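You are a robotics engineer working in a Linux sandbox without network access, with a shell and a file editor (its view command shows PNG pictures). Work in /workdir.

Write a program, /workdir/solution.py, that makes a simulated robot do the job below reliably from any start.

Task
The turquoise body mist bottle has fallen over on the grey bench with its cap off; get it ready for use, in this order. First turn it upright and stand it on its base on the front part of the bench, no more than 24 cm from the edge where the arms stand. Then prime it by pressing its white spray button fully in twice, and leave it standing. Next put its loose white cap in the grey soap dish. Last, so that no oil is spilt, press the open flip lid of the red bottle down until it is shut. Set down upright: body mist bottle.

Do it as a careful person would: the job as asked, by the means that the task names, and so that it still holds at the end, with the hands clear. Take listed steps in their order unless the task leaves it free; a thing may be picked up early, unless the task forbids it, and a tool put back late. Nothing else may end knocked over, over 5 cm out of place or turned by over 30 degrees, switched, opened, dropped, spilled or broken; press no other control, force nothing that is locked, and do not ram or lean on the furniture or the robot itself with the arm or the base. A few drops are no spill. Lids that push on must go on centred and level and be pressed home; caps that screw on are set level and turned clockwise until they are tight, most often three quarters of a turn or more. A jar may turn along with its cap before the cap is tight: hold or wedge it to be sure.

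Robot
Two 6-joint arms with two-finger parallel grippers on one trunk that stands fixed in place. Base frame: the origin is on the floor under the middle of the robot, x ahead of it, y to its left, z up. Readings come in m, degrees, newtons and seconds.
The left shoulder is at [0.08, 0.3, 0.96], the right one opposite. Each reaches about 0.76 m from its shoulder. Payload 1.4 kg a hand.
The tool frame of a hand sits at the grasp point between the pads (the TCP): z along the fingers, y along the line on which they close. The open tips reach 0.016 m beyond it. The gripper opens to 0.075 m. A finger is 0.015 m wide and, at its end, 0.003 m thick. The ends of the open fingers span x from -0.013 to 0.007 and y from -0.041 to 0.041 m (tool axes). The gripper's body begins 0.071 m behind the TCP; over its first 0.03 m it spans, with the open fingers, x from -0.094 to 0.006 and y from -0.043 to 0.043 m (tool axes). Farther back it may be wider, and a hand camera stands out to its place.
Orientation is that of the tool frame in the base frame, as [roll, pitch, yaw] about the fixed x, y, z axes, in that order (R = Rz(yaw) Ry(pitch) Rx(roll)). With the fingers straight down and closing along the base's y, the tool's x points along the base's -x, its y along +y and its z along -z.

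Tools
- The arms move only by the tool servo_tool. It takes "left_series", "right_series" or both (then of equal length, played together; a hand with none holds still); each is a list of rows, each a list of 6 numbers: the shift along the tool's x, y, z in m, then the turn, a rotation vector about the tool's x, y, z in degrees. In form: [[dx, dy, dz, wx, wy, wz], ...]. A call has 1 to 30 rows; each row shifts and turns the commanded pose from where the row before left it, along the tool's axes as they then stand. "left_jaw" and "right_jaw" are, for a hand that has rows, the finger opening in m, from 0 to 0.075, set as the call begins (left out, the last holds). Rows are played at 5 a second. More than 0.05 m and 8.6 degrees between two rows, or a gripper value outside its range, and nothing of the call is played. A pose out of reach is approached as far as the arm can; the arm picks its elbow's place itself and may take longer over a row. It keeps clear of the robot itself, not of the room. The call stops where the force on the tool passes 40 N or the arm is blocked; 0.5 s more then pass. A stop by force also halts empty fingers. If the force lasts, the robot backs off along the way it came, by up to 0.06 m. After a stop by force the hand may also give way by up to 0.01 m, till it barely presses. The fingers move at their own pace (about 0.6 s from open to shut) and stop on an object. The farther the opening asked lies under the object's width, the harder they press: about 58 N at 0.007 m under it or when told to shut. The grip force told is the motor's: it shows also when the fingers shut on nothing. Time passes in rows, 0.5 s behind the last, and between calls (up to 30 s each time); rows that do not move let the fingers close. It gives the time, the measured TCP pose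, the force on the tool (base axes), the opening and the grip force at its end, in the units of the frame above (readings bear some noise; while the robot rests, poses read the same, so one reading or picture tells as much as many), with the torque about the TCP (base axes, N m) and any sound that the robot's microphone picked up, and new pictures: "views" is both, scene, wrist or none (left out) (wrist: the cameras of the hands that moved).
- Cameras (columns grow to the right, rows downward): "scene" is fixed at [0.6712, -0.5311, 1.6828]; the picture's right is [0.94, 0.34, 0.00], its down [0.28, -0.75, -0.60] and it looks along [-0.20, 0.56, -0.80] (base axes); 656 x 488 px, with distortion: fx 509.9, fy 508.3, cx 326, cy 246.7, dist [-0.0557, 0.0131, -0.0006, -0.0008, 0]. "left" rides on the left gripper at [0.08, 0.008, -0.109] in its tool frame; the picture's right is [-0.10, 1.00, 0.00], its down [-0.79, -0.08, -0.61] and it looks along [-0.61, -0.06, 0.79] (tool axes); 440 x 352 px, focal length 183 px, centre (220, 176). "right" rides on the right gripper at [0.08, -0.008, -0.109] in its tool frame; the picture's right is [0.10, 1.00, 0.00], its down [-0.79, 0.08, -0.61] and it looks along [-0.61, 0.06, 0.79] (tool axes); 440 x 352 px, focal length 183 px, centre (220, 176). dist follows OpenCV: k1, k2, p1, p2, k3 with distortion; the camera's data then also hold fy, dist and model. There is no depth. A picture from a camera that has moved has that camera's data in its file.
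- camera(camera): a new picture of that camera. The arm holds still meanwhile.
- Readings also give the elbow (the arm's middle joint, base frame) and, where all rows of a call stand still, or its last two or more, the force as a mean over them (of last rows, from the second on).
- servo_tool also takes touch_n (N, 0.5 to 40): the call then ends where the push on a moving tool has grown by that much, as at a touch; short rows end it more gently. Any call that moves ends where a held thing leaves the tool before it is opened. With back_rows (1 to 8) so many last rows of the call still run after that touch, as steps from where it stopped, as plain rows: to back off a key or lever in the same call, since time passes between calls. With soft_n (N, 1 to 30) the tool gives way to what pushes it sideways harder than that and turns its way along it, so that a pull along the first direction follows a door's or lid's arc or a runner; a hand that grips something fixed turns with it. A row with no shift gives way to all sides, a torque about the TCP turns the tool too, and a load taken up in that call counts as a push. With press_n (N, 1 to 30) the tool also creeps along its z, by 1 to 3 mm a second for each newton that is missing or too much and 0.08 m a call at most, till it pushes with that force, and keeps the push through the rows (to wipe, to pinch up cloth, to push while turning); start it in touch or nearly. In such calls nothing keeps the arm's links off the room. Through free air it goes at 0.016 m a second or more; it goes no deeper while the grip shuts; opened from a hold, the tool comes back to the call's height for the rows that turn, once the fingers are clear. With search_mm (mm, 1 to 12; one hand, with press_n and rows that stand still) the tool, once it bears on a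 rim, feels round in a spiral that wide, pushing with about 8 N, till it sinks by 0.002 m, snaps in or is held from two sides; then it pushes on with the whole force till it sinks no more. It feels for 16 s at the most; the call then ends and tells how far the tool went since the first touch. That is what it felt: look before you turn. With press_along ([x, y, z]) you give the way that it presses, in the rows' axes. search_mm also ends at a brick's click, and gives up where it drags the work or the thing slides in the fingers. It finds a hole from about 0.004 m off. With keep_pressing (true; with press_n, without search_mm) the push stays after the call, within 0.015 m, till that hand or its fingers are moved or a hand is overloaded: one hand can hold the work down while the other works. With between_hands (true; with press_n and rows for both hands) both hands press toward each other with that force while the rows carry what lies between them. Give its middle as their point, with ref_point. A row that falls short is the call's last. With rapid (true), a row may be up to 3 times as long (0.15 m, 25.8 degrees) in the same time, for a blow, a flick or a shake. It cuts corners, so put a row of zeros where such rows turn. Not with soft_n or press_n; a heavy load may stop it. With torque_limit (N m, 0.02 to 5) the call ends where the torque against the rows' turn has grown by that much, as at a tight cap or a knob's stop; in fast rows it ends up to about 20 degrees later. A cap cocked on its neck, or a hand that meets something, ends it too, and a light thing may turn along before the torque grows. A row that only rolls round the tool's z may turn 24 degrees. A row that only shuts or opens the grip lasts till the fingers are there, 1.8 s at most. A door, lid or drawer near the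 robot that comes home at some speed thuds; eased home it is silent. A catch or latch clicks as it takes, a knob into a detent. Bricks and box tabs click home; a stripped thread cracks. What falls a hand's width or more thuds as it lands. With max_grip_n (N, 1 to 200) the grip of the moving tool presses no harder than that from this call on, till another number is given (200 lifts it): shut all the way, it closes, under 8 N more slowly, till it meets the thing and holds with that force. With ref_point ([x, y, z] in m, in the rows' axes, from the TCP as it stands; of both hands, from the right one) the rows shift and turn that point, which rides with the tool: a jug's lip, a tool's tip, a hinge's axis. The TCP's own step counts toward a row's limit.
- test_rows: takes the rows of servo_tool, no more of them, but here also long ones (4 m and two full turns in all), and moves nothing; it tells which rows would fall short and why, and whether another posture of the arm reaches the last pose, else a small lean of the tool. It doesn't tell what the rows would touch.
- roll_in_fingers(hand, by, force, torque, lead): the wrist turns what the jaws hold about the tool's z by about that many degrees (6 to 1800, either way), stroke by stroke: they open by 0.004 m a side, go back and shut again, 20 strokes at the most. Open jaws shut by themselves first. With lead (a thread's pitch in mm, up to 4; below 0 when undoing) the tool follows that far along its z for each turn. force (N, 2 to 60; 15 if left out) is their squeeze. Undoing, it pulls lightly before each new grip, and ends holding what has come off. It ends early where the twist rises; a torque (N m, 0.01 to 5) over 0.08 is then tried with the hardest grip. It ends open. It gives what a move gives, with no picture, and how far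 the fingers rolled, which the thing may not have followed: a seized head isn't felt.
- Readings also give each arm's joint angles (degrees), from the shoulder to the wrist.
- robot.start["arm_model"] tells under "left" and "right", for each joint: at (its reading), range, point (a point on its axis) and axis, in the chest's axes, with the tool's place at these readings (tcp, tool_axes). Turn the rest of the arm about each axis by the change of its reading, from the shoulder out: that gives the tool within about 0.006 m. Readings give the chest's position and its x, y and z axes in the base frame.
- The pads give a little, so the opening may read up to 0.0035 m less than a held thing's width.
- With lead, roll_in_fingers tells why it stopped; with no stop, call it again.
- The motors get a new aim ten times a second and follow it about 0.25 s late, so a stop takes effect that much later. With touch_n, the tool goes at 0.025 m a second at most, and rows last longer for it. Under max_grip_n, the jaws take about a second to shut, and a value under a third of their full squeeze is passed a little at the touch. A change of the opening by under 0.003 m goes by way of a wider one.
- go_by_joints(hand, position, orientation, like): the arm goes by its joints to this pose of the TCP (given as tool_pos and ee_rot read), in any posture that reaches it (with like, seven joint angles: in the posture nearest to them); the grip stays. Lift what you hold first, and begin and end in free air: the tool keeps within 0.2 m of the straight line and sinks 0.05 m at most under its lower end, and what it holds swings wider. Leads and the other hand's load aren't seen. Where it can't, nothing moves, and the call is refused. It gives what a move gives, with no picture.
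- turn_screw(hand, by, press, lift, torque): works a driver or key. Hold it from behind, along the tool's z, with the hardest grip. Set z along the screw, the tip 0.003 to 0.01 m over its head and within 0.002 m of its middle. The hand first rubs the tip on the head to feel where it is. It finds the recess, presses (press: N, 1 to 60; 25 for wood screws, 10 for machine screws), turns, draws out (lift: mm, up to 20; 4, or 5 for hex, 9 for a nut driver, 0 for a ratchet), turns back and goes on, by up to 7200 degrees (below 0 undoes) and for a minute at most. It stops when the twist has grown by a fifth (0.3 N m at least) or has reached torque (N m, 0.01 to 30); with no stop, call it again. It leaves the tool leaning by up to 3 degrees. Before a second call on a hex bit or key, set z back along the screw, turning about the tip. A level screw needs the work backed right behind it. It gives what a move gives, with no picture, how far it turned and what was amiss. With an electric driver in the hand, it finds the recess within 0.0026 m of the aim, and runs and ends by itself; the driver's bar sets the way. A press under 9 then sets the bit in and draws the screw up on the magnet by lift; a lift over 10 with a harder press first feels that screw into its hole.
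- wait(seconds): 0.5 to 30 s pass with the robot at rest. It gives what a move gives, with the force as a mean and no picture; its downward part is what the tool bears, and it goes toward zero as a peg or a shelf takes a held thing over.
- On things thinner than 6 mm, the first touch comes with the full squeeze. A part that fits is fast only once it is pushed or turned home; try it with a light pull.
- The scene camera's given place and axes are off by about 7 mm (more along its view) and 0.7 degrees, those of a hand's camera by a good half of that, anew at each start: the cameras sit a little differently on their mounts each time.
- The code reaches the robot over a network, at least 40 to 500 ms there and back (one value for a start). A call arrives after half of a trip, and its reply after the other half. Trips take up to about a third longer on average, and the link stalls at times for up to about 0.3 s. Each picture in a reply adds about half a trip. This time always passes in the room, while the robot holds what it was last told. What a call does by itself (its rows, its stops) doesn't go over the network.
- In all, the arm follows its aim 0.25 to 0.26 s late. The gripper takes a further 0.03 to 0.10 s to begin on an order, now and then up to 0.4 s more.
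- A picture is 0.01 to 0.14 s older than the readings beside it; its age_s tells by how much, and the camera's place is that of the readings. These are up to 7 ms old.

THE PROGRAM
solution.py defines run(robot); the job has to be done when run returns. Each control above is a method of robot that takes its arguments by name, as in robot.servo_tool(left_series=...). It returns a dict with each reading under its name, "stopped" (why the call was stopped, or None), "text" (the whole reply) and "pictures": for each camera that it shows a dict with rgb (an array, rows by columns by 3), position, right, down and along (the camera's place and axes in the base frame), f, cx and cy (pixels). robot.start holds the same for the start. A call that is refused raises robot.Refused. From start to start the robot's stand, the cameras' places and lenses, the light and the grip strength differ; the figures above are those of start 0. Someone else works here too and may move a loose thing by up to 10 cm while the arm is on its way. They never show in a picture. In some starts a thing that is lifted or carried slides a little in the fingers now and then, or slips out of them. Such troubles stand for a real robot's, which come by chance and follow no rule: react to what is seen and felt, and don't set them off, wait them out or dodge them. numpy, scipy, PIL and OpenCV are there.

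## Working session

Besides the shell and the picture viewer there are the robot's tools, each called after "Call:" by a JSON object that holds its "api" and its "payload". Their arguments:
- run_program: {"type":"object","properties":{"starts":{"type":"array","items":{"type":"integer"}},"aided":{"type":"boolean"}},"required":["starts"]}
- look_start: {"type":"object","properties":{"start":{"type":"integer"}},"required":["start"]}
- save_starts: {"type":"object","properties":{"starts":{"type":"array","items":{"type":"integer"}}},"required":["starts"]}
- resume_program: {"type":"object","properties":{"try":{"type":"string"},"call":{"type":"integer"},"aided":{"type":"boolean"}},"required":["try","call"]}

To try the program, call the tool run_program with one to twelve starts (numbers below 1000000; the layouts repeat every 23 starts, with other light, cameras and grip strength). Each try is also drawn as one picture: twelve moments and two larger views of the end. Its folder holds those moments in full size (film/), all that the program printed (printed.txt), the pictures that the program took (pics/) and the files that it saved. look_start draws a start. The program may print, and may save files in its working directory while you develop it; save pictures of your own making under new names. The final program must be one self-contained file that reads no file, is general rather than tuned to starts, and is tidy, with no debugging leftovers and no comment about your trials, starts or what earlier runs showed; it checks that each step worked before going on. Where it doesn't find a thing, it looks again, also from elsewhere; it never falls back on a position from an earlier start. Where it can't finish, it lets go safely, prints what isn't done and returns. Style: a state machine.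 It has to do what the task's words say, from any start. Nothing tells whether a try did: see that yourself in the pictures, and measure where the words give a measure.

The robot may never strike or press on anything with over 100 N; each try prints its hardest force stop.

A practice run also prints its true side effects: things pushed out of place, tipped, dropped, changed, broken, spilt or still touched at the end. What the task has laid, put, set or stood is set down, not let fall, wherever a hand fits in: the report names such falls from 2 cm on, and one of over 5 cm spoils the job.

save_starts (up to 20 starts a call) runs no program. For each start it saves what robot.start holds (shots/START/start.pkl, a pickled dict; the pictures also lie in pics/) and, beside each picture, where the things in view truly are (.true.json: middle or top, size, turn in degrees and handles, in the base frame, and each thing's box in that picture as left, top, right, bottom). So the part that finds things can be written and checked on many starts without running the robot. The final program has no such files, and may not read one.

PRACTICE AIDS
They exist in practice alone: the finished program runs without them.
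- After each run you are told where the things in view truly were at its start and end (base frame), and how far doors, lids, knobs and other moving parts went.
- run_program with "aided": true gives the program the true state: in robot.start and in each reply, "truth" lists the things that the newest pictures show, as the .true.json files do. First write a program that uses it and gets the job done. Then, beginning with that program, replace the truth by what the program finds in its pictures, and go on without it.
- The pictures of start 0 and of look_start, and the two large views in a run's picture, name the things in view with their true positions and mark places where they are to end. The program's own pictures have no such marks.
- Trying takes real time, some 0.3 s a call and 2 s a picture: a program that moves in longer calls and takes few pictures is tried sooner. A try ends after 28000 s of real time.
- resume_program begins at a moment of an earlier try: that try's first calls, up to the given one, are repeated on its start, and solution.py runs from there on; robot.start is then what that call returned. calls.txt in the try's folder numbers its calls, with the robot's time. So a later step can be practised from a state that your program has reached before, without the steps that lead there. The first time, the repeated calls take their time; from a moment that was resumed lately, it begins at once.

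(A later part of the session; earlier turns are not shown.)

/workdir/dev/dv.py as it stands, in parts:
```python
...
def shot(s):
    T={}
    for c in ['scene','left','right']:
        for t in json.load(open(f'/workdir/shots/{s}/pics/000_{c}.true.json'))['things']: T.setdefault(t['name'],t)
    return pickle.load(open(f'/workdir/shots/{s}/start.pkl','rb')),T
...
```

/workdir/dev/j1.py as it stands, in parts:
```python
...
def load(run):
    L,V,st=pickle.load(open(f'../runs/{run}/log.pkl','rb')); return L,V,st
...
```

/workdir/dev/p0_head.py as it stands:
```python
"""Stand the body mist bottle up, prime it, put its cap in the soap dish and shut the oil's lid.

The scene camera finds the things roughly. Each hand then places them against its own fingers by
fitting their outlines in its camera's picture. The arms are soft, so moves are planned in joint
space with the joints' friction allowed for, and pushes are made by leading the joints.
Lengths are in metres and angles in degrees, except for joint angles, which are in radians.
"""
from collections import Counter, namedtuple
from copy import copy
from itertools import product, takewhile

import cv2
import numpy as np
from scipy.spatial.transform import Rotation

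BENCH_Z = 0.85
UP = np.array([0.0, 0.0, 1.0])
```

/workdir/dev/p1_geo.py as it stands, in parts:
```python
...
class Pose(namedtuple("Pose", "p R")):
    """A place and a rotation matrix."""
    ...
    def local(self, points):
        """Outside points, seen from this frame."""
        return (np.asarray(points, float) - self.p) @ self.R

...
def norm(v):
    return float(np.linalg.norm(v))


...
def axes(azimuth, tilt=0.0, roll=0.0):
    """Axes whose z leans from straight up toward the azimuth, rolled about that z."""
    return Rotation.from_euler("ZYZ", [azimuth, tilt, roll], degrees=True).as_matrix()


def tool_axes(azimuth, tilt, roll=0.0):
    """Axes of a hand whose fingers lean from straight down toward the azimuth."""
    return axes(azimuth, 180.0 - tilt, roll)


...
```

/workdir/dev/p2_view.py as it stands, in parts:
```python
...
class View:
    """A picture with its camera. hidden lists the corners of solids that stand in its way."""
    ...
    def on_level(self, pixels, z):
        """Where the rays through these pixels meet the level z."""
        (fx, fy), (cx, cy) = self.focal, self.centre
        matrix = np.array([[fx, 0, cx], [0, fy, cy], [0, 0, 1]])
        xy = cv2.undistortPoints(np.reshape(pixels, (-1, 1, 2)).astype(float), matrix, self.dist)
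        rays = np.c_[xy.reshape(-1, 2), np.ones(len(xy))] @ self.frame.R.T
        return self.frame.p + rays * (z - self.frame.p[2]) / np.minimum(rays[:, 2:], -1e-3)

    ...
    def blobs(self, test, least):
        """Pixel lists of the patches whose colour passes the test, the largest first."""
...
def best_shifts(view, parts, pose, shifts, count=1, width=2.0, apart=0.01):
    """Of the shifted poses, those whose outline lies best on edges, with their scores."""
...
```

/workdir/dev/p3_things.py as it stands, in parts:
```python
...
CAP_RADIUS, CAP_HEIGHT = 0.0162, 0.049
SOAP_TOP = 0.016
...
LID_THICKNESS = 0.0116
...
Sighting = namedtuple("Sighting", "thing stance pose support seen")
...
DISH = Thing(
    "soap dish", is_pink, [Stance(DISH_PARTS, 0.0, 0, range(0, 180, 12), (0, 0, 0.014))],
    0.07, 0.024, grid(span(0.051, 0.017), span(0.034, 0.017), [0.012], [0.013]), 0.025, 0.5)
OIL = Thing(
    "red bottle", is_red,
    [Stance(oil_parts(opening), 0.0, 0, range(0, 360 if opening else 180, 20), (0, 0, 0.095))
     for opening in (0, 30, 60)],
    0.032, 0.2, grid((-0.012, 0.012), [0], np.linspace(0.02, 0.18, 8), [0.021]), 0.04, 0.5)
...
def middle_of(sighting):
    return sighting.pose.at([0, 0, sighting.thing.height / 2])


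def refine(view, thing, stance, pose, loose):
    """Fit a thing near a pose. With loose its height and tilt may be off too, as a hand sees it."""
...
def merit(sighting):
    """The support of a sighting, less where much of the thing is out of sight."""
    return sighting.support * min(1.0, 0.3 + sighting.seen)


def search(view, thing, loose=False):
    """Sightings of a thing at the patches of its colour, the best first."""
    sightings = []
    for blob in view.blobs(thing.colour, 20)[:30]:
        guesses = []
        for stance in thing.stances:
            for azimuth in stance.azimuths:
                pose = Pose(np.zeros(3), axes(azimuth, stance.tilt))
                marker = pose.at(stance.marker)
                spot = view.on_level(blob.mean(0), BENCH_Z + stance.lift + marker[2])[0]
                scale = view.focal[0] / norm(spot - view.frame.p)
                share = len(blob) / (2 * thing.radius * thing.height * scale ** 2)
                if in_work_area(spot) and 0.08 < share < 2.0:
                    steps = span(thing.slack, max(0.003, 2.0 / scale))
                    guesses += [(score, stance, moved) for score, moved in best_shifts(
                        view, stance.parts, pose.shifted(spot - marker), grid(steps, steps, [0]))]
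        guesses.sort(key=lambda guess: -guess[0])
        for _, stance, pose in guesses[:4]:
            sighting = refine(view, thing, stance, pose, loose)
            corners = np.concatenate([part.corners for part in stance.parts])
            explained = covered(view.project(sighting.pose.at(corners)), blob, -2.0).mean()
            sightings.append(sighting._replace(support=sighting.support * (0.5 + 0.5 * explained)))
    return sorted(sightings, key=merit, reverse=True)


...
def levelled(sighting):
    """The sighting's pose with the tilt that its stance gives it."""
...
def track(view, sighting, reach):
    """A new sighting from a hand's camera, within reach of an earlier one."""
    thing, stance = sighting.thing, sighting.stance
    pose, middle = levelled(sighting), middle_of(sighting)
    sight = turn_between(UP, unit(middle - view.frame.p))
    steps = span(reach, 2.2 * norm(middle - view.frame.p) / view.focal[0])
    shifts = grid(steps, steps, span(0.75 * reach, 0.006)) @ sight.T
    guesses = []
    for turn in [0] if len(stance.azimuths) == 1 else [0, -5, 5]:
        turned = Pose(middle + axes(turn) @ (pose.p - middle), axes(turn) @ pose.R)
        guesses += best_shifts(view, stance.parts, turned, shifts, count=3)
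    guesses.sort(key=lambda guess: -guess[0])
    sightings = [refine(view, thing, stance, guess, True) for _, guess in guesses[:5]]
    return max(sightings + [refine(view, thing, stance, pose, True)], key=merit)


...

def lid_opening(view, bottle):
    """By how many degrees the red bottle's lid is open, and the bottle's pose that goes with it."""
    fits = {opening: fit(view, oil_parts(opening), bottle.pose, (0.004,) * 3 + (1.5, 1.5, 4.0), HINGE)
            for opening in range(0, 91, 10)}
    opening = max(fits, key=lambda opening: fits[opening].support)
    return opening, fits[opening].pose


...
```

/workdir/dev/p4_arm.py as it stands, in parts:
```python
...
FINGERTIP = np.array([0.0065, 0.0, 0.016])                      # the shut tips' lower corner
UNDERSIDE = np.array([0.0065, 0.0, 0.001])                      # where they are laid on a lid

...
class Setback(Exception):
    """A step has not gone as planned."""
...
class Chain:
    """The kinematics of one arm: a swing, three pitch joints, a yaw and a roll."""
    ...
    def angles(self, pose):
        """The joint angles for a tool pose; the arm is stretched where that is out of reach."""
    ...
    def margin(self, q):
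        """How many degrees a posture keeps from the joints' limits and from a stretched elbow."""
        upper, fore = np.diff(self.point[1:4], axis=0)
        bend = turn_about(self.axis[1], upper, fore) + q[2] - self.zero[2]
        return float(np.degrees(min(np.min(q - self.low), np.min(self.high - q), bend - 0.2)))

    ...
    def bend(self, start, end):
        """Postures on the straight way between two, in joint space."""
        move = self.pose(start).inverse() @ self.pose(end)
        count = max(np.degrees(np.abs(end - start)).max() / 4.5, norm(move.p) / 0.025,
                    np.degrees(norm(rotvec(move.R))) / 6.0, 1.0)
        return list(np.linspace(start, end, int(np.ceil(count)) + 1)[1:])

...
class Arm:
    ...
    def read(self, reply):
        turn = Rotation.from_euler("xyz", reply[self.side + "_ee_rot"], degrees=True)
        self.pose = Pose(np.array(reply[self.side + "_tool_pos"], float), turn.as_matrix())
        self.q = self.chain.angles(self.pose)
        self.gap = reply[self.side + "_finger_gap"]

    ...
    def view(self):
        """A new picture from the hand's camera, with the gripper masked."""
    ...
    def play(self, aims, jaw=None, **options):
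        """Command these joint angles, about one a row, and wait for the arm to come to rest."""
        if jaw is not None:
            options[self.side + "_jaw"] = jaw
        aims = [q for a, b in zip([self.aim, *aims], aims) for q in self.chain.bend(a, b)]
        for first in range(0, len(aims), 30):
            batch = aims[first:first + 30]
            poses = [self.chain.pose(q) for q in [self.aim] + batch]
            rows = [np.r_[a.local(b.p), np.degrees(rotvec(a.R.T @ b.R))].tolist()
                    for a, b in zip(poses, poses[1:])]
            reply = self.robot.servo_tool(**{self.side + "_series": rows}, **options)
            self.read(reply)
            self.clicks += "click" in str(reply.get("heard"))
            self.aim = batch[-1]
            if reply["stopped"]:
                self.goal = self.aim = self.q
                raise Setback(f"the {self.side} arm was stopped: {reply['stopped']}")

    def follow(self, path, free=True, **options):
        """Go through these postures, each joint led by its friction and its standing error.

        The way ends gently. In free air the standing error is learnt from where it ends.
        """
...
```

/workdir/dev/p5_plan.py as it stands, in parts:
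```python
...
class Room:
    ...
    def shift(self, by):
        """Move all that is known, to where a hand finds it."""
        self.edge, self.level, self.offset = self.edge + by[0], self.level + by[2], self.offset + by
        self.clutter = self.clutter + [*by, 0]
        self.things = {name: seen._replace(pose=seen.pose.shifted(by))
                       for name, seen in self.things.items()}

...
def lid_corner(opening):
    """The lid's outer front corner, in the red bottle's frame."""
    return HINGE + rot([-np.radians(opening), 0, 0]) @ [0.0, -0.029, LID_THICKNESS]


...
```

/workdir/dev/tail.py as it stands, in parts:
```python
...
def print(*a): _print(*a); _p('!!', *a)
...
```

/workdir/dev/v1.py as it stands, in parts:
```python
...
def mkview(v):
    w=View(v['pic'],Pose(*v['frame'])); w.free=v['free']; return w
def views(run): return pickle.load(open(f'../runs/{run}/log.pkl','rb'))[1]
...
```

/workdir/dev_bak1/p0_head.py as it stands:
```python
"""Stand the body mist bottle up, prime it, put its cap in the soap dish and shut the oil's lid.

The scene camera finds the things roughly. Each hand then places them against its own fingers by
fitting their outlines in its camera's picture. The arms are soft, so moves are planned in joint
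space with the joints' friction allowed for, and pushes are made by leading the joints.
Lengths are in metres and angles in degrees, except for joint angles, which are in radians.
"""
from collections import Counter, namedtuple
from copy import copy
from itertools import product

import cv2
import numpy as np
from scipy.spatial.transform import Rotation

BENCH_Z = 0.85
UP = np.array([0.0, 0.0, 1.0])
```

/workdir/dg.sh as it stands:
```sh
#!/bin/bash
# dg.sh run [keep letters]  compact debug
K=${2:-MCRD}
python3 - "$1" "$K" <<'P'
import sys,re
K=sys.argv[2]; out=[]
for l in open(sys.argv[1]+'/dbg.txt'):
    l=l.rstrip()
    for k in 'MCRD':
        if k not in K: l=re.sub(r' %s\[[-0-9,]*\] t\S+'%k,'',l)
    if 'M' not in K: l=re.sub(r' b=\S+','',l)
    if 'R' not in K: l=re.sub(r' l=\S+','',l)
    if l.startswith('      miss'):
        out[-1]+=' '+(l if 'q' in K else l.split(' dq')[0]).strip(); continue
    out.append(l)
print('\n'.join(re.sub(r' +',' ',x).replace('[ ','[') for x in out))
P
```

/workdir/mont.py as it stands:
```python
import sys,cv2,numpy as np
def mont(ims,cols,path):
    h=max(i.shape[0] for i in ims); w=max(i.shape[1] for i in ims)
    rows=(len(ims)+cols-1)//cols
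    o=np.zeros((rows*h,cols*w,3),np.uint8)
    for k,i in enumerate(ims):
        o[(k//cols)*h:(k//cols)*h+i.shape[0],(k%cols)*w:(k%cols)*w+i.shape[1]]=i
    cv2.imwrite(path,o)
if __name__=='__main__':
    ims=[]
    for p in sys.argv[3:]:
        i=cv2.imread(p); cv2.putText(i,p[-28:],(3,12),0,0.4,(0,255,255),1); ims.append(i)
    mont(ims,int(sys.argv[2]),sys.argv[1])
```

```bash
cd /workdir; ./dg.sh runs/013_start0 R | head -90; cat dev/v5.py; cat dev/v1.py
```

```text
 1 t3 begin/glide l n11 [339.8 329.6 929.7] g74.9 | R[670,-60,932] t0 l=60.0 miss [-0.2 -0.4 -0.3]
 2 t6 begin/glide r n11 [338.5 -329.3 929.5] g74.9 | R[670,-60,932] t0 l=60.0 miss [-1.5 0.7 -0.5]
 search body mist bottle st1 sup0.90 seen1.00 p[633. 176. 871.] tilt89.8 az-180 err[3.4 -4.6 -0.3]
 search red bottle st2 sup0.79 seen1.00 p[673. -65. 851.] tilt0.3 az-1 err[2.6 -5. 0.4]
 search soap dish st0 sup0.66 seen1.00 p[672. -255. 849.] tilt0.1 az1 err[2.5 -4.6 -0.7]
 search cap st0 sup0.71 seen1.00 p[573. -165. 850.] tilt0.1 az0 err[2.7 -4.9 0.5]
 4 t14 shut_lid/approach/travel l n30 [605.3 89.4 1054.1] g5.1 | R[670,-60,932] t0 l=60.0
 5 t18 shut_lid/approach/travel l n18 [620.3 -24.1 1082.6] g5.1 | R[670,-60,932] t0 l=60.0 miss [-1.9 -0.9 3.8]
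 track red bottle st2 sup0.60 seen0.56 p[679. -60. 854.] tilt1.5 az5 err[8.2 -2. 3.9]
 search red bottle st2 sup0.14 seen0.76 p[911. -187. 858.] tilt1.8 az4 err[241.3 -124.3 7.9]
 7 t22 shut_lid/close_in/glide l n9 [653. -39.8 1077.6] g5.1 | R[670,-60,932] t0 l=60.0 miss [-0.4 0.8 0.6]
 track red bottle st2 sup0.53 seen0.55 p[676. -60. 854.] tilt1.6 az6 err[6.2 -1.8 3.6]
 9 t24 shut_lid/close_in/glide l n8 [675.7 -54.2 1073.4] g5.1 | R[670,-60,932] t0 l=60.0 miss [0.5 0. 1.6]
 track red bottle st2 sup0.46 seen0.54 p[674. -58. 854.] tilt1.8 az5 err[4.4 -1. 3.6]
 search red bottle st2 sup0.76 seen1.00 p[676. -63. 851.] tilt0.1 az-1 err[6.1 -2.4 0. ]
!! shut_lid: the red bottle is not where it was seen
 12 t28 recover/draw_back l n11 [642.7 -35.7 1099.5] g5.1 | R[670,-60,932] t0 l=60.0 miss [1.3 -0.8 -6.3]
 13 t35 review/park/travel l n30 [475.8 268.2 952.5] g5.1 | R[670,-60,932] t0 l=60.0
 14 t38 review/park/travel l n14 [340.1 329.9 930.5] g5.1 | R[670,-60,932] t0 l=60.0 miss [0.1 -0.1 0.5]
 search body mist bottle st1 sup0.89 seen1.00 p[633. 176. 871.] tilt89.8 az-180 err[3.3 -4.6 -0.3]
 search red bottle st2 sup0.78 seen1.00 p[673. -65. 851.] tilt0.3 az-1 err[2.6 -5.1 0.3]
 search soap dish st0 sup0.68 seen1.00 p[672. -255. 849.] tilt0.1 az2 err[2.4 -4.5 -1.1]
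 search cap st0 sup0.70 seen1.00 p[573. -165. 850.] tilt0.1 az-0 err[2.8 -4.9 0.6]
 16 t46 shut_lid/approach/travel l n30 [612.2 55.9 1037.4] g5.1 | R[670,-60,932] t0 l=60.0
 17 t49 shut_lid/approach/travel l n10 [620.2 -24.5 1082.1] g5.1 | R[670,-60,932] t0 l=60.0 miss [-2. -1.2 3.4]
 track red bottle st2 sup0.57 seen0.56 p[677. -59. 854.] tilt1.8 az5 err[7.1 -1.3 3.5]
 search red bottle st2 sup0.14 seen0.76 p[909. -186. 859.] tilt1.9 az4 err[239.2 -122.8 8.2]
 19 t53 shut_lid/close_in/glide l n9 [652.1 -39.3 1077.8] g5.1 | R[670,-60,932] t0 l=60.0 miss [-0.5 1.4 1.1]
 track red bottle st2 sup0.55 seen0.55 p[675. -58. 854.] tilt2.0 az5 err[5.1 -0.4 3.4]
 search red bottle st0 sup0.13 seen0.73 p[854. -252. 841.] tilt2.3 az119 err[185.7 -195.2 -9.7]
 21 t55 shut_lid/close_in/glide l n8 [674.2 -53. 1073.6] g5.1 | R[670,-60,932] t0 l=60.0 miss [-0.5 0.7 1.9]
 track red bottle st2 sup0.44 seen0.54 p[674. -59. 854.] tilt1.9 az6 err[4.6 -1.7 3.7]
 search red bottle st2 sup0.76 seen1.00 p[675. -61. 851.] tilt0.1 az-1 err[5.2 -1.2 0.1]
!! shut_lid: the red bottle is not where it was seen
 24 t59 recover/draw_back l n11 [642.1 -34.5 1098.7] g5.1 | R[670,-60,932] t0 l=60.0 miss [2. -1. -7.5]
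 25 t66 review/park/travel l n30 [475.9 267.6 954.7] g5.1 | R[670,-60,932] t0 l=60.0
 26 t69 review/park/travel l n13 [339.8 329.6 932.8] g5.1 | R[670,-60,932] t0 l=60.0 miss [-0.2 -0.4 2.8]
 search body mist bottle st1 sup0.90 seen1.00 p[633. 176. 871.] tilt89.8 az-180 err[3.4 -4.6 -0.3]
 search red bottle st2 sup0.79 seen1.00 p[673. -66. 851.] tilt0.3 az-1 err[2.6 -5.1 0.3]
 search soap dish st0 sup0.67 seen1.00 p[672. -255. 849.] tilt0.1 az1 err[2.4 -4.6 -0.5]
 search cap st0 sup0.71 seen1.00 p[573. -165. 850.] tilt0.2 az-0 err[2.7 -4.8 0.5]
 28 t77 shut_lid/approach/travel l n30 [608.3 72.7 1027.8] g5.1 | R[670,-60,932] t0 l=60.0
 29 t80 shut_lid/approach/travel l n11 [620.6 -24.4 1080.3] g5.1 | R[670,-60,932] t0 l=60.0 miss [-1.5 -1.1 1.6]
 track red bottle st2 sup0.58 seen0.56 p[678. -60. 854.] tilt1.6 az5 err[7.6 -2. 3.6]
 31 t83 shut_lid/close_in/glide l n9 [652.5 -40.1 1078.8] g5.1 | R[670,-60,932] t0 l=60.0 miss [-0. 0.7 2.1]
 track red bottle st2 sup0.52 seen0.54 p[675. -58. 854.] tilt2.1 az5 err[5.5 -1.3 3.4]
 search red bottle st2 sup0.14 seen0.72 p[862. -264. 840.] tilt2.9 az122 err[192.9 -208. -10.5]
 33 t86 shut_lid/close_in/glide l n10 [675.2 -54.2 1073.2] g5.1 | R[670,-60,932] t0 l=60.0 miss [-0.6 0.4 1.5]
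 track red bottle st2 sup0.48 seen0.53 p[673. -58. 854.] tilt2.2 az5 err[4.1 -0.6 3.6]
 search red bottle st2 sup0.76 seen1.00 p[676. -62. 850.] tilt0.2 az-1 err[5.8 -1.9 -0. ]
!! shut_lid: the red bottle is not where it was seen
 36 t90 recover/draw_back l n12 [643. -36.8 1098.7] g5.1 | R[670,-60,932] t0 l=60.0 miss [2. -1.9 -7. ]
 37 t97 review/park/travel l n30 [464.8 276.2 950.4] g5.1 | R[670,-60,932] t0 l=60.0
 38 t100 review/park/travel l n13 [341.3 330.4 932.9] g5.1 | R[670,-60,932] t0 l=60.0 miss [1.3 0.4 2.9]
 search body mist bottle st1 sup0.89 seen1.00 p[634. 175. 872.] tilt89.9 az-180 err[3.5 -5.2 0.3]
 search red bottle st2 sup0.79 seen1.00 p[673. -65. 851.] tilt0.3 az-1 err[2.6 -5. 0.2]
 search soap dish st0 sup0.67 seen1.00 p[673. -255. 849.] tilt0.1 az4 err[2.5 -4.6 -1.4]
 search cap st0 sup0.72 seen1.00 p[573. -165. 850.] tilt0.1 az0 err[2.7 -4.9 0.5]
 40 t108 shut_lid/approach/travel l n30 [608.4 72.5 1027.7] g5.1 | R[670,-60,932] t0 l=60.0
 41 t111 shut_lid/approach/travel l n11 [620.2 -24.7 1081.3] g5.1 | R[670,-60,932] t0 l=60.0 miss [-1.9 -1.5 2.7]
 track red bottle st2 sup0.58 seen0.56 p[678. -60. 854.] tilt1.6 az5 err[7.5 -2.1 3.5]
 43 t115 shut_lid/close_in/glide l n9 [652.6 -40.4 1077.8] g5.1 | R[670,-60,932] t0 l=60.0 miss [0. 0.6 1.2]
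 track red bottle st2 sup0.54 seen0.54 p[676. -59. 854.] tilt1.9 az6 err[6.2 -1.5 3.6]
 45 t118 shut_lid/close_in/glide l n9 [675.5 -54.8 1073.5] g5.1 | R[670,-60,932] t0 l=60.0 miss [-0.3 -0.3 1.6]
 track red bottle st2 sup0.52 seen0.53 p[673. -57. 854.] tilt2.4 az5 err[3.7 0.1 3.8]
 opening 60 corner [673.9 -53. 1049.6]
 hinge [673.1 -47.2 1019. ]
 47 t120 shut_lid/glide l n7 [675.5 -52.6 1059.7] g5.1 | R[670,-59,932] t0 l=57.8 miss [1.4 0.6 -3.5]
 48 t123 shut_lid/settle l n12 [674.3 -53.4 1060.2] g5.1 | R[670,-60,932] t0 l=57.6 miss [0.2 -0.2 -3. ]
 49 t126 shut_lid/settle l n12 [673.9 -53.4 1063.1] g5.1 | R[670,-60,932] t0 l=57.5 miss [-0.2 -0.2 -0.1]
 50 t129 shut_lid/glide l n9 [674.2 -54.2 1057.7] g5.1 | R[670,-59,932] t1 l=50.1 miss [0.1 -1. 3.5]
 51 t131 shut_lid/trace l n9 [674.8 -64. 1054.1] g5.1 | R[670,-60,932] t0 l=41.6 miss [-0.3 1.6 5.3]
 hinge [672.5 -48.6 1018.9]
 53 t134 shut_lid/trace l n11 [676.3 -76.2 1040.2] g5.1 click | R[670,-60,932] t0 l=-0.0 miss [0.4 0.6 6.4]
 54 t136 shut_lid/press_lid/push l n4 [676.7 -77. 1038.2] g5.1 | R[670,-60,932] t0 l=-0.0
 55 t137 shut_lid/press_lid/push l n5 [676.6 -77.3 1038.6] g5.1 | R[670,-60,932] t0 l=-0.0
 56 t139 shut_lid/draw_back l n8 [676.1 -76.3 1072.4] g5.1 | R[670,-60,932] t0 l=-0.0 miss [-0.5 1. 3.8]
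 57 t143 shut_lid/draw_back l n13 [643.2 -57. 1074.9] g5.1 | R[670,-60,932] t0 l=-0.0 miss [1.5 0.3 -5.2]
 59 t149 review/park/travel l n30 [467.7 273.6 982. ] g5.1 | R[670,-60,932] t0 l=-0.0
 60 t153 review/park/travel l n17 [341.7 330.5 932.5] g5.1 | R[670,-60,932] t0 l=-0.0 miss [1.7 0.5 2.5]
 search body mist bottle st1 sup0.90 seen1.00 p[633. 176. 872.] tilt89.8 az-180 err[3.4 -4.7 -0.2]
 search red bottle st2 sup0.85 seen1.00 p[673. -66. 852.] tilt1.0 az-180 err[2.6 -4.3 1.1]
 search soap dish st0 sup0.68 seen1.00 p[672. -254. 849.] tilt0.1 az1 err[2.5 -4.4 -0.8]
 search cap st0 sup0.72 seen1.00 p[573. -165. 850.] tilt0.1 az-0 err[2.7 -4.9 0.5]
!! The job is done.
cpu 14.780068747
from v1 import *
ims=[]
for a in sys.argv[1:]:
    run,sel=a.split(':'); done=set()
    for v in views(run):
        if str(v['n']) in sel.split(',') and v['n'] not in done and v['pic']['rgb'].shape[1]==440:
            done.add(v['n']); w=mkview(v); th=TH[v['thing']]; pose=Pose(*v['pose'])
            im=(255*np.clip(w.rgb[...,::-1]/255,0,1)**.7).astype(np.uint8).copy()
            l=outline(w,th.stances[v['stance']].parts,pose)
            for u in w.project(pose.at(l.points)): cv2.circle(im,tuple(int(round(x)) for x in u),0,(0,255,0),-1)
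            cv2.putText(im,'%s %d %s %.2f'%(run[:3]+run[9:],v['n'],v['tag'],v['sup']),(3,14),0,.5,(0,255,255)); ims.append(im)
mont(ims,min(4,len(ims)),'../tmp/a.png')
from dv import *
TH={t.name:t for t in (MIST,CAP,DISH,OIL)}
def mkview(v):
    w=View(v['pic'],Pose(*v['frame'])); w.free=v['free']; return w
def views(run): return pickle.load(open(f'../runs/{run}/log.pkl','rb'))[1]
if __name__=='__main__':
    ims=[]
    for a in sys.argv[2:]:
        run,sel=a.split(':')
        for v in views(run):
            if (str(v['n']) in sel.split(',') or sel in v['thing']) and v['pic']['rgb'].shape[1]==440:
                th=TH[v['thing']]; im=draw(mkview(v),[(th.stances[v['stance']].parts,Pose(*v['pose']))],size=int(sys.argv[1]),margin=25)
                cv2.putText(im,'%s %d %s %.2f'%(run[:3]+run[9:],v['n'],v['tag'],v['sup']),(3,14),0,.5,(0,255,255)); ims.append(im)
    mont(ims,min(len(ims),1700//int(sys.argv[1])),'../tmp/a.png')
```

```bash
cd /workdir/dev; cat dv.py; python3 - <<'E'
import pickle, numpy as np
L,V,start,*_=pickle.load(open('../runs/012_start0/log.pkl','rb'))
for n,where,name,k,r,T in L:
    if n in (123,131,132,133): print(n,where,r['text'][:1500]); print()
m=start['arm_model']['left']
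for k,v in m.items(): print(k,v)
E
```

```text
import pickle,json,glob,sys,os
sys.path.append('/workdir')
from mont import mont
for f in sorted(glob.glob('/workdir/dev/p[0-9]_*.py')): exec(compile(open(f).read(),f,'exec'))
np.set_printoptions(precision=4,suppress=True,linewidth=170)
def shot(s):
    T={}
    for c in ['scene','left','right']:
        for t in json.load(open(f'/workdir/shots/{s}/pics/000_{c}.true.json'))['things']: T.setdefault(t['name'],t)
    return pickle.load(open(f'/workdir/shots/{s}/start.pkl','rb')),T
def draw(view,items,size=300,margin=12,gamma=.7):
    L=[(outline(view,parts,pose),pose) for parts,pose in items]
    px=np.concatenate([view.project(p.at(l.points)) for l,p in L]); ok=view.sees(px)
    q=px[ok] if ok.any() else px
    c=(q.min(0)+q.max(0))/2; h=np.ptp(q,axis=0).max()/2+margin; k=size/2/h
    M=np.array([[k,0,size/2-k*c[0]],[0,k,size/2-k*c[1]]])
    im=cv2.warpAffine((255*np.clip(view.rgb[...,::-1]/255,0,1)**gamma).astype(np.uint8),M,(size,size),flags=cv2.INTER_CUBIC)
    for u,o in zip(px,ok): cv2.circle(im,tuple(int(a) for a in np.round((u-c)*k+size/2)),1,(0,255,0) if o else (255,0,255),-1)
    return im
def true_pose(T,n):
    t=T[n]; c=np.array(t['centre'])
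    if n=='body mist bottle':
        R=axes(180,90) if t['tilt']>45 else np.eye(3); return Pose(c-R[:,2]*.081,R)
    return Pose(np.r_[c[:2],t['foot_top_z'][0]],axes(t['yaw']))
123 shut_lid/need/travel t: 285.3
left_tool_pos: [0.3993, 0.225, 1.0528]
left_ee_rot: [179.9, 9.7, 166.0]
left_contact_force: [-2.8, 0.7, -1.3]
left_torque: [-0.02, -0.04, -0.04]
left_finger_gap: 0.0
left_grip_force: 44.2
left_joint angles: [12.6, 21.1, 0.0, 61.6, 87.6, 89.9, -1.4]
left_elbow: [0.1721, 0.275, 1.2062]
left hand out of reach, approached as far as the arm can: row 13 (row 13: joint 4 at its end (1 is at the shoulder); short by 0.005 m and 0.0 degrees)
right_tool_pos: [0.3375, -0.3288, 0.9306]
right_ee_rot: [179.9, 5.2, -179.7]
right_contact_force: [2.2, 0.1, -0.6]
right_torque: [-0.06, -0.05, -0.03]
right_finger_gap: 0.0
right_grip_force: 44.2
right_joint angles: [-5.4, 7.3, 0.0, 107.4, 60.2, 89.4, -5.7]
right_elbow: [0.113, -0.305, 1.222]
left joints allow a turn about the tool's z of: [120.0, -120.0]
chest position: [0.0, 0.0, 0.96]
chest axes: [[1.0, 0.0, 0.0], [0.0, 1.0, 0.0], [0.0, 0.0, 1.0]]

131 shut_lid/need/travel t: 301.1
left_tool_pos: [0.4069, 0.1709, 1.0311]
left_ee_rot: [179.6, 7.7, 171.6]
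left_contact_force: [-6.7, 3.7, -5.2]
left_torque: [-0.05, -0.03, -0.02]
left_finger_gap: 0.0
left_grip_force: 44.6
left_joint angles: [19.9, 27.8, 0.0, 57.1, 87.6, 91.9, 11.4]
left_elbow: [0.1952, 0.2511, 1.194]
left hand out of reach, approached as far as the arm can: row 14 (row 14: joint 4 at its end (1 is at the shoulder); short by 0.017 m and 1.0 degrees)
right_tool_pos: [0.3472, -0.331, 0.9324]
right_ee_rot: [-179.8, 5.5, -179.6]
right_contact_force: [3.7, -0.2, 0.3]
right_torque: [-0.03, -0.01, -0.05]
right_finger_gap: 0.0
right_grip_force: 44.6
right_joint angles: [-5.5, 8.9, 0.0, 105.1, 60.5, 89.6, -5.9]
right_elbow: [0.1212, -0.3061, 1.2211]
left joints allow a turn about the tool's z of: [130.0, -110.0]
chest position: [0.0, 0.0, 0.96]
chest axes: [[1.0, 0.0, 0.0], [0.0, 1.0, 0.0], [0.0, 0.0, 1.0]]

132 review/park/travel t: 306.9
left_tool_pos: [0.3615, 0.4426, 0.8886]
left_ee_rot: [179.9, 2.9, -173.6]
left_contact_force: [3.1, 0.3, -0.1]
left_torque: [0.02, 0.06, 0.0]
left_finger_gap: 0.0
left_grip_force: 43.8
left_joint angles: [-23.4, 22.8, 0.0, 97.7, 56.7, 89.3, -17.0]
left_elbow: [0.1722, 0.3489, 1.2032]
right_tool_pos: [0.347, -0.3311, 0.9324]
right_ee_rot: [-179.8, 5.5, -179.6]
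right_contact_force: [3.1, 0.7, 0.4]
right_torque: [-0.03, 0.02, -0.03]
right_finger_gap: 0.0
right_grip_force: 44.6
right_joint angles: [-5.5, 8.9, 0.0, 105.1, 60.5, 89.6, -5.9]
right_elbow: [0.1212, -0.3061, 1.2211]
left joints allow a turn about the tool's z of: [100.0, -140.0]
chest position: [0.0, 0.0, 0.96]
chest axes: [[1.0, 0.0, 0.0], [0.0, 1.0, 0.0], [0.0, 0.0, 1.0]]

133 recover/draw_back t: 311.0
left_tool_pos: [0.3686, 0.5554, 0.9114]
left_ee_rot: [179.9, 0.7, -167.2]
left_contact_force: [0.3, 0.3, -2.4]
left_torque: [0.01, -0.04, 0.05]
left_finger_gap: 0.0
left_grip_force: 44.2
left_joint angles: [-37.1, 38.8, 0.0, 68.0, 72.5, 89.8, -24.3]
left_elbow: [0.208, 0.412, 1.166]
right_tool_pos: [0.3469, -0.3311, 0.9324]
right_ee_rot: [-179.8, 5.5, -179.6]
right_contact_force: [3.0, -0.2, 0.0]
right_torque: [-0.05, 0.04, -0.02]
right_finger_gap: 0.0
right_grip_force: 43.8
right_joint angles: [-5.5, 8.9, 0.0, 105.1, 60.5, 89.6, -5.9]
right_elbow: [0.1212, -0.3061, 1.2211]
left joints allow a turn about the tool's z of: [90.0, -150.0]
chest position: [0.0, 0.0, 0.96]
chest axes: [[1.0, 0.0, 0.0], [0.0, 1.0, 0.0], [0.0, 0.0, 1.0]]

at [0.27, 26.63, 0.0, 93.31, 59.93, 90.29, -0.25]
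range [[-148.0, 173.0], [-88.0, 118.0], [0.0, 0.0], [2.0, 175.0], [-88.0, 88.0], [2.0, 178.0], [-118.0, 118.0]]
point [[0.06, 0.3, -0.0409], [0.08, 0.2999, 0.0], [0.08, 0.2999, 0.0], [0.1983, 0.2993, 0.236], [0.4406, 0.2982, 0.1657], [0.4802, 0.298, 0.0918], [0.4408, 0.2984, 0.0564]]
axis [[0.0, 0.0, -1.0], [0.0046, 1.0, 0.0], [0.0, 0.0, 0.0], [0.0046, 1.0, 0.0], [0.0046, 1.0, 0.0], [1.0, -0.0046, 0.0024], [-0.0024, -0.0051, 1.0]]
slides [False, False, False, False, False, False, False]
tcp [0.3971, 0.2995, -0.0747]
tool_axes [[-1.0, 0.009, -0.0024], [0.009, 0.9999, 0.0051], [0.0024, 0.0051, -1.0]]
```

```bash
cd /workdir/dev; python3 v1.py 420 013_start0:42,46 013_start1:red; ./../dg.sh ../runs/013_start1 R | tail -42
```

```text
 1 t3 begin/glide l n11 [339.8 329.8 929.1] g75.0 | R[720,-10,932] t0 l=60.0 miss [-0.2 -0.2 -0.9]
 2 t6 begin/glide r n11 [339.5 -329.2 930.3] g75.0 | R[720,-10,932] t0 l=60.0 miss [-0.5 0.8 0.3]
 search body mist bottle st1 sup0.76 seen1.00 p[661. 238. 872.] tilt89.6 az179 err[-19. 9. 0.2]
 search red bottle st2 sup0.74 seen1.00 p[704. -3. 849.] tilt0.8 az2 err[-14.6 7. -1.5]
 search soap dish st0 sup0.65 seen1.00 p[707. -195. 849.] tilt0.2 az0 err[-13.1 5.3 -1. ]
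 search cap st0 sup0.69 seen1.00 p[606. -105. 851.] tilt0.4 az-0 err[-14.3 5.4 1. ]
 4 t14 shut_lid/approach/travel l n30 [627.2 116. 1063.6] g4.2 | R[720,-10,932] t0 l=60.0
 5 t18 shut_lid/approach/travel l n16 [651.6 32.9 1078.4] g4.2 | R[720,-10,932] t0 l=60.0 miss [-0.3 -0.6 1.5]
 track red bottle st2 sup0.67 seen0.58 p[718. -18. 857.] tilt1.9 az4 err[0.4 -6.1 6.5]
 7 t22 shut_lid/close_in/glide l n11 [697.9 12. 1079.3] g4.2 | R[720,-10,932] t0 l=60.0 miss [-0.3 1.7 2.4]
 track red bottle st2 sup0.62 seen0.52 p[715. -12. 855.] tilt1.0 az2 err[-3.8 -1. 4.9]
 9 t24 shut_lid/close_in/glide l n7 [717.7 2.2 1074.3] g4.2 | R[720,-10,932] t0 l=60.0 miss [0.4 0.2 1.5]
 track red bottle st2 sup0.60 seen0.53 p[718. -12. 856.] tilt0.9 az3 err[-1.5 -1. 5.1]
 opening 60 corner [718.5 2.2 1050.3]
 hinge [718.1 6.2 1019.3]
 11 t27 shut_lid/glide l n7 [718.3 2.9 1065.5] g4.2 | R[720,-10,932] t0 l=60.0 miss [0.1 0.4 1.6]
 12 t30 shut_lid/settle l n12 [719.7 3.4 1058.8] g4.2 | R[720,-10,932] t0 l=59.3 miss [1.5 0.9 -5.1]
 13 t33 shut_lid/settle l n12 [718.7 2.7 1061.7] g4.2 | R[720,-10,932] t0 l=59.2 miss [0.5 0.2 -2.2]
 14 t35 shut_lid/glide l n9 [719.1 2. 1059.2] g4.2 | R[720,-10,932] t0 l=58.0 miss [0.9 -0.5 4.3]
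 15 t38 shut_lid/trace l n9 [718. -9.2 1057.3] g4.2 | R[720,-10,932] t0 l=50.6 miss [-0.7 1. 7. ]
 hinge [717.6 1.1 1019.9]
 17 t41 shut_lid/trace l n11 [718.9 -22.2 1046.3] g4.2 | R[720,-9,932] t1 l=16.0 miss [-0.3 0.1 10.4]
 18 t42 shut_lid/press_lid/push l n4 [719.2 -22.3 1039.3] g4.2 click | R[720,-10,932] t0 l=-0.0
 19 t44 shut_lid/press_lid/push l n5 [719.2 -22.7 1039.8] g4.2 | R[720,-10,932] t0 l=-0.0
 20 t46 shut_lid/draw_back l n8 [718.9 -22.6 1073.2] g4.2 | R[720,-10,932] t0 l=-0.0 miss [-0.3 0.1 3.4]
 21 t49 shut_lid/draw_back l n13 [684.9 -3.9 1070.5] g4.2 | R[720,-10,932] t0 l=-0.0 miss [1.3 0.3 -6.5]
 23 t56 review/park/travel l n30 [462.8 289.4 936.9] g4.2 | R[720,-10,932] t0 l=-0.0
 24 t60 review/park/travel l n13 [339.8 331. 930.6] g4.2 | R[720,-10,932] t0 l=-0.0 miss [-0.2 1. 0.6]
 search body mist bottle st1 sup0.81 seen1.00 p[663. 237. 873.] tilt89.2 az-180 err[-17.2 6.8 2.1]
 search red bottle st0 sup0.76 seen1.00 p[704. -3. 849.] tilt0.7 az5 err[-14.6 7.2 -1.5]
 search soap dish st0 sup0.65 seen1.00 p[707. -195. 849.] tilt0.2 az0 err[-13.2 5.3 -1.2]
 search cap st0 sup0.67 seen1.00 p[606. -105. 851.] tilt0.4 az-0 err[-14.2 5.3 1.1]
!! The job is done.
cpu 4.440810869
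```

View /workdir/tmp/a.png

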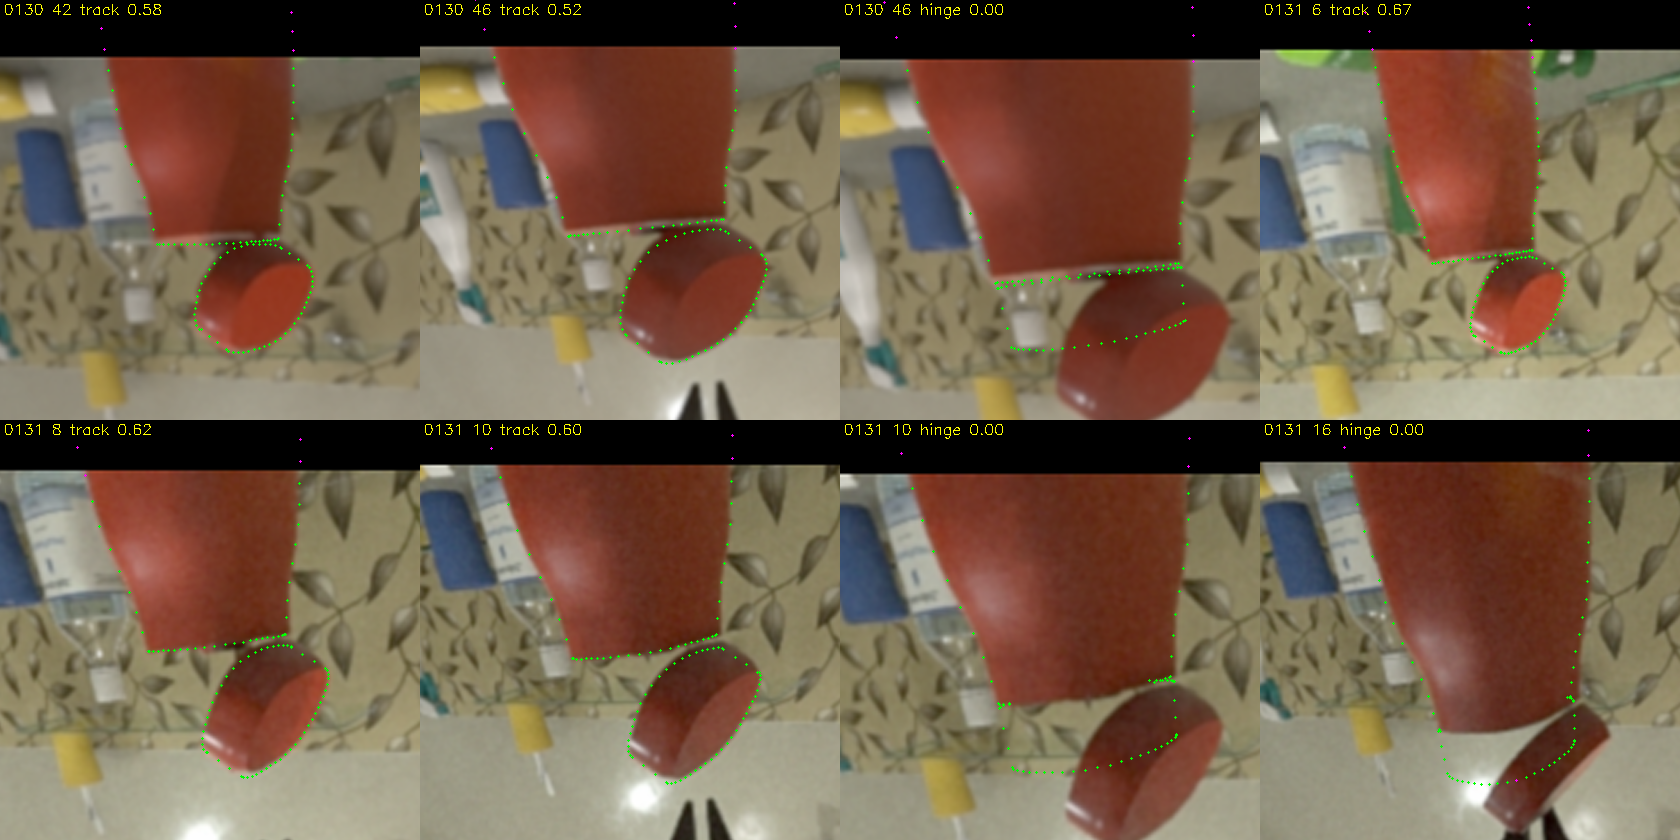

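```bash
cd /workdir/dev; python3 - <<'E'
import re
def sub(f,a,b,n=1):
    s=open(f).read(); assert s.count(a)>=1,(f,a); open(f,'w').write(s.replace(a,b) if n==0 else s.replace(a,b,n))
sub('p0_head.py','from collections','import re\nfrom collections')
# arm
sub('p4_arm.py','''        aims = [q for a, b in zip([self.aim, *aims], aims) for q in self.chain.bend(a, b)]
''','''        aims = np.clip(aims, self.chain.low + 0.02, self.chain.high - 0.02)
        aims = [q for a, b in zip([self.aim, *aims], aims) for q in self.chain.bend(a, b)]
''')
sub('p4_arm.py','''            self.aim = batch[-1]
            if reply["stopped"]:
                self.goal = self.aim = self.q
                raise Setback(f"the {self.side} arm was stopped: {reply['stopped']}")
''','''            self.aim = batch[-1]
            if reply["stopped"]:
                self.goal = self.aim = self.q
                raise Setback(f"the {self.side} arm was stopped: {reply['stopped']}")
            short = re.search(r"as far as the arm can: row (\\d+)", reply["text"])
            if short:
                self.goal, self.aim = self.q, batch[int(short[1]) - 1]
                raise Setback(f"the {self.side} arm fell short")
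''')
sub('p4_arm.py','UNDERSIDE = np.array([0.0065, 0.0, 0.001]) ','UNDERSIDE = np.array([0.008, 0.0, 0.001])  ')
sub('p5_plan.py','[0.0, -0.029, LID_THICKNESS]','[0.0, -0.0295, LID_THICKNESS]')
# track: all stances of the same tilt, and the hinge on either side
sub('p3_things.py','''    thing, stance = sighting.thing, sighting.stance
    pose, middle = levelled(sighting), middle_of(sighting)
''','''    thing, pose, middle = sighting.thing, levelled(sighting), middle_of(sighting)
''')
sub('p3_things.py','''    guesses = []
    for turn in [0] if len(stance.azimuths) == 1 else [0, -5, 5]:
        turned = Pose(middle + axes(turn) @ (pose.p - middle), axes(turn) @ pose.R)
        guesses += best_shifts(view, stance.parts, turned, shifts, count=3)
    guesses.sort(key=lambda guess: -guess[0])
    sightings = [refine(view, thing, stance, guess, True) for _, guess in guesses[:5]]
    return max(sightings + [refine(view, thing, stance, pose, True)], key=merit)
''','''    stances = [stance for stance in thing.stances if stance.tilt == sighting.stance.tilt]
    turns = [0, 180] if thing is OIL else [0] if len(stances[0].azimuths) == 1 else [0, -5, 5]
    guesses = []
    for stance, turn in product(stances, turns):
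        turned = Pose(middle + axes(turn) @ (pose.p - middle), axes(turn) @ pose.R)
        guesses += [(score, stance, moved)
                    for score, moved in best_shifts(view, stance.parts, turned, shifts, count=3)]
    guesses.sort(key=lambda guess: -guess[0])
    starts = [guess[1:] for guess in guesses[:5]] + [(sighting.stance, pose)]
    return max((refine(view, thing, *start, True) for start in starts), key=merit)
''')
sub('p3_things.py','''def lid_opening(view, bottle):''','''def shows_in_dish(view, dish, pixel):
    """Whether a cap seen at this pixel is in the dish."""
    x, y, _ = dish.pose.local(view.on_level(pixel, dish.pose.p[2] + SOAP_TOP + 0.024)[0])
    return abs(x) < 0.052 and abs(y) < 0.037


def lid_opening(view, bottle):''')
sub('p5_plan.py','''        """Move all that is known, to where a hand finds it."""
''','''        """Move all that is known toward where a hand finds it, as far as the cameras may differ."""
        by = np.clip(self.offset + by, -0.03, 0.03) - self.offset
''')
E
python3 - <<'E'
import os; os.chdir('/workdir/dev')
from dv import *
st,T=shot(0)
ch=Chain(st,'left')
for x,y,z,az,t in [(0.34, 0.33, 0.93, 0, 5),(0.40,0.25,1.02,-20,20),(0.38,0.10,1.03,-10,25),(0.38,0.42,1.02,0,20),(0.40,0.14,1.08,-25,30),(0.40,0.42,1.08,-5,30),(0.42,0.28,1.12,-30,35),(0.42,0.3,1.1,10,32)]:
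    q=ch.angles(Pose(np.array([x,y,z]),tool_axes(az,t))); print((x,y,z,az,t),round(ch.margin(q),1),np.degrees(q).round())
E
```

```text
(0.34, 0.33, 0.93, 0, 5) 27.7 [ -6.   8. 107.  60.  90.  -6.]
(0.4, 0.25, 1.02, -20, 20) 22.4 [  8.   8.  87.  66.  86. -11.]
(0.38, 0.1, 1.03, -10, 25) 23.7 [ 34.  12.  81.  64. 100.  22.]
(0.38, 0.42, 1.02, 0, 20) 21.4 [-22.   8.  87.  67.  83. -20.]
(0.4, 0.14, 1.08, -25, 30) 21.1 [25.  8. 75. 67. 90.  0.]
(0.4, 0.42, 1.08, -5, 30) 18.0 [-23.   7.  76.  70.  77. -25.]
(0.42, 0.28, 1.12, -30, 35) 13.4 [ -2.   7.  68.  75.  72. -27.]
(0.42, 0.3, 1.1, 10, 32) 18.8 [ 2.  5. 75. 69. 96. 10.]
```

```bash
cd /workdir/dev; python3 - <<'E'
def sub(f,a,b,n=1):
    s=open(f).read(); assert s.count(a)>=1,(f,a); open(f,'w').write(s.replace(a,b) if n==0 else s.replace(a,b,n))
s=open('p3_things.py').read()
a=s.index('def shows_in_dish'); b=s.index('def lid_opening')
s=s[:a]+'''def over_dish(point, dish):
    x, y, _ = dish.pose.local(point)
    return abs(x) < 0.052 and abs(y) < 0.037


def white_in_dish(view, dish):
    """Whether a white patch that may be the cap, however it leans, shows in the dish."""
    for blob in view.blobs(is_white, 20):
        spot = view.on_level(blob.mean(0), dish.pose.p[2] + SOAP_TOP + CAP_HEIGHT / 2)[0]
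        area = len(blob) * (norm(spot - view.frame.p) / view.focal[0]) ** 2
        if over_dish(spot, dish) and area > 0.4 * CAP_RADIUS * CAP_HEIGHT:
            return True
    return False


'''+s[b:]
open('p3_things.py','w').write(s)
E
cat > t1.py <<'E'
from v1 import *
def info(view,dish):
    o=[]
    for blob in view.blobs(is_white, 8):
        spot = view.on_level(blob.mean(0), dish.pose.p[2] + SOAP_TOP + CAP_HEIGHT / 2)[0]
        area = len(blob) * (norm(spot - view.frame.p) / view.focal[0]) ** 2
        if over_dish(spot,dish): o.append((len(blob),round(area/CAP_RADIUS/CAP_HEIGHT,2),(dish.pose.local(spot)[:2]*1000).round()))
    return o
for s in range(40):
    st,T=shot(s); v=View(st['pictures']['scene']); d=search(v,DISH)
    print(s, d and (round(merit(d[0]),2), info(v,d[0])),end='; ')
print()
for v in views('012_start0'):
    if v['thing']==DISH.name and v['pic']['rgb'].shape[1]>440:
        print(v['n'],round(v['sup'],2),info(mkview(v),Sighting(DISH,0,Pose(*v['pose']),0,0)))
E
OMP_NUM_THREADS=1 python3 t1.py
```

```text
0 (np.float64(0.66), [(8, np.float64(0.03), array([28.,  6.]))]); 1 (np.float64(0.65), [(9, np.float64(0.02), array([-19., -14.]))]); 2 (np.float64(0.64), []); 3 (np.float64(0.65), [(210, np.float64(0.73), array([43., 10.]))]); 4 (np.float64(0.68), [(13, np.float64(0.03), array([-25., -15.]))]); 5 (np.float64(0.64), []); 6 (np.float64(0.75), [(12, np.float64(0.04), array([ 15., -19.]))]); 7 (np.float64(0.65), []); 8 (np.float64(0.7), [(17, np.float64(0.05), array([28., 17.]))]); 9 (np.float64(0.66), [(8, np.float64(0.03), array([-26.,  -4.]))]); 10 (np.float64(0.68), []); 11 (np.float64(0.72), []); 12 (np.float64(0.7), []); 13 (np.float64(0.67), [(18, np.float64(0.05), array([-30., -21.]))]); 14 (np.float64(0.71), [(16, np.float64(0.04),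 array([31., 15.]))]); 15 (np.float64(0.65), [(12, np.float64(0.03), array([-25., -14.]))]); 16 (np.float64(0.58), [(580, np.float64(2.1), array([-9., -4.]))]); 17 (np.float64(0.69), []); 18 (np.float64(0.62), [(26, np.float64(0.1), array([-22.,  24.]))]); 19 (np.float64(0.72), []); 20 (np.float64(0.6), []); 21 (np.float64(0.63), []); 22 (np.float64(0.58), [(12, np.float64(0.04), array([-25.,  -6.]))]); 23 (np.float64(0.66), [(19, np.float64(0.07), array([27., -0.])), (14, np.float64(0.05), array([-22.,  23.])), (10, np.float64(0.04), array([3., 0.]))]); 24 (np.float64(0.68), []); 25 (np.float64(0.67), [(386, np.float64(1.32), array([ -4., -24.]))]); 26 (np.float64(0.71), []); 27 (np.float64(0.67), [(705, np.float64(2.45), array([28., -7.]))]); 28 (np.float64(0.67), [(252, np.float64(0.75), array([-39.,  27.]))]); 29 (np.float64(0.67), []); 30 (np.float64(0.69), []); 31 (np.float64(0.66), [(17, np.float64(0.05), array([-15.,  -7.]))]); 32 (np.float64(0.67), [(10, np.float64(0.04), array([-19.,  16.]))]); 33 (np.float64(0.65), [(10, np.float64(0.03), array([ 51., -35.]))]); 34 (np.float64(0.7), [(8, np.float64(0.04), array([-37.,  -8.]))]); 35 (np.float64(0.67), []); 36 (np.float64(0.73), []); 37 (np.float64(0.69), [(218, np.float64(0.73), array([-10., -29.]))]); 38 (np.float64(0.64), [(25, np.float64(0.09), array([37., 23.]))]); 39 (np.float64(0.75), []); 
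3 0.67 [(10, np.float64(0.03), array([-29.,  -9.]))]
31 0.66 []
57 0.66 []
78 0.52 [(502, np.float64(1.71), array([10., -2.]))]
96 0.5 [(493, np.float64(1.68), array([10., -2.])), (8, np.float64(0.03), array([-28.,  -7.]))]
104 0.52 [(493, np.float64(1.68), array([10., -2.])), (10, np.float64(0.03), array([-29.,  -7.]))]
122 0.49 [(664, np.float64(2.22), array([ 30., -33.]))]
141 0.48 [(666, np.float64(2.23), array([ 29., -34.]))]
```

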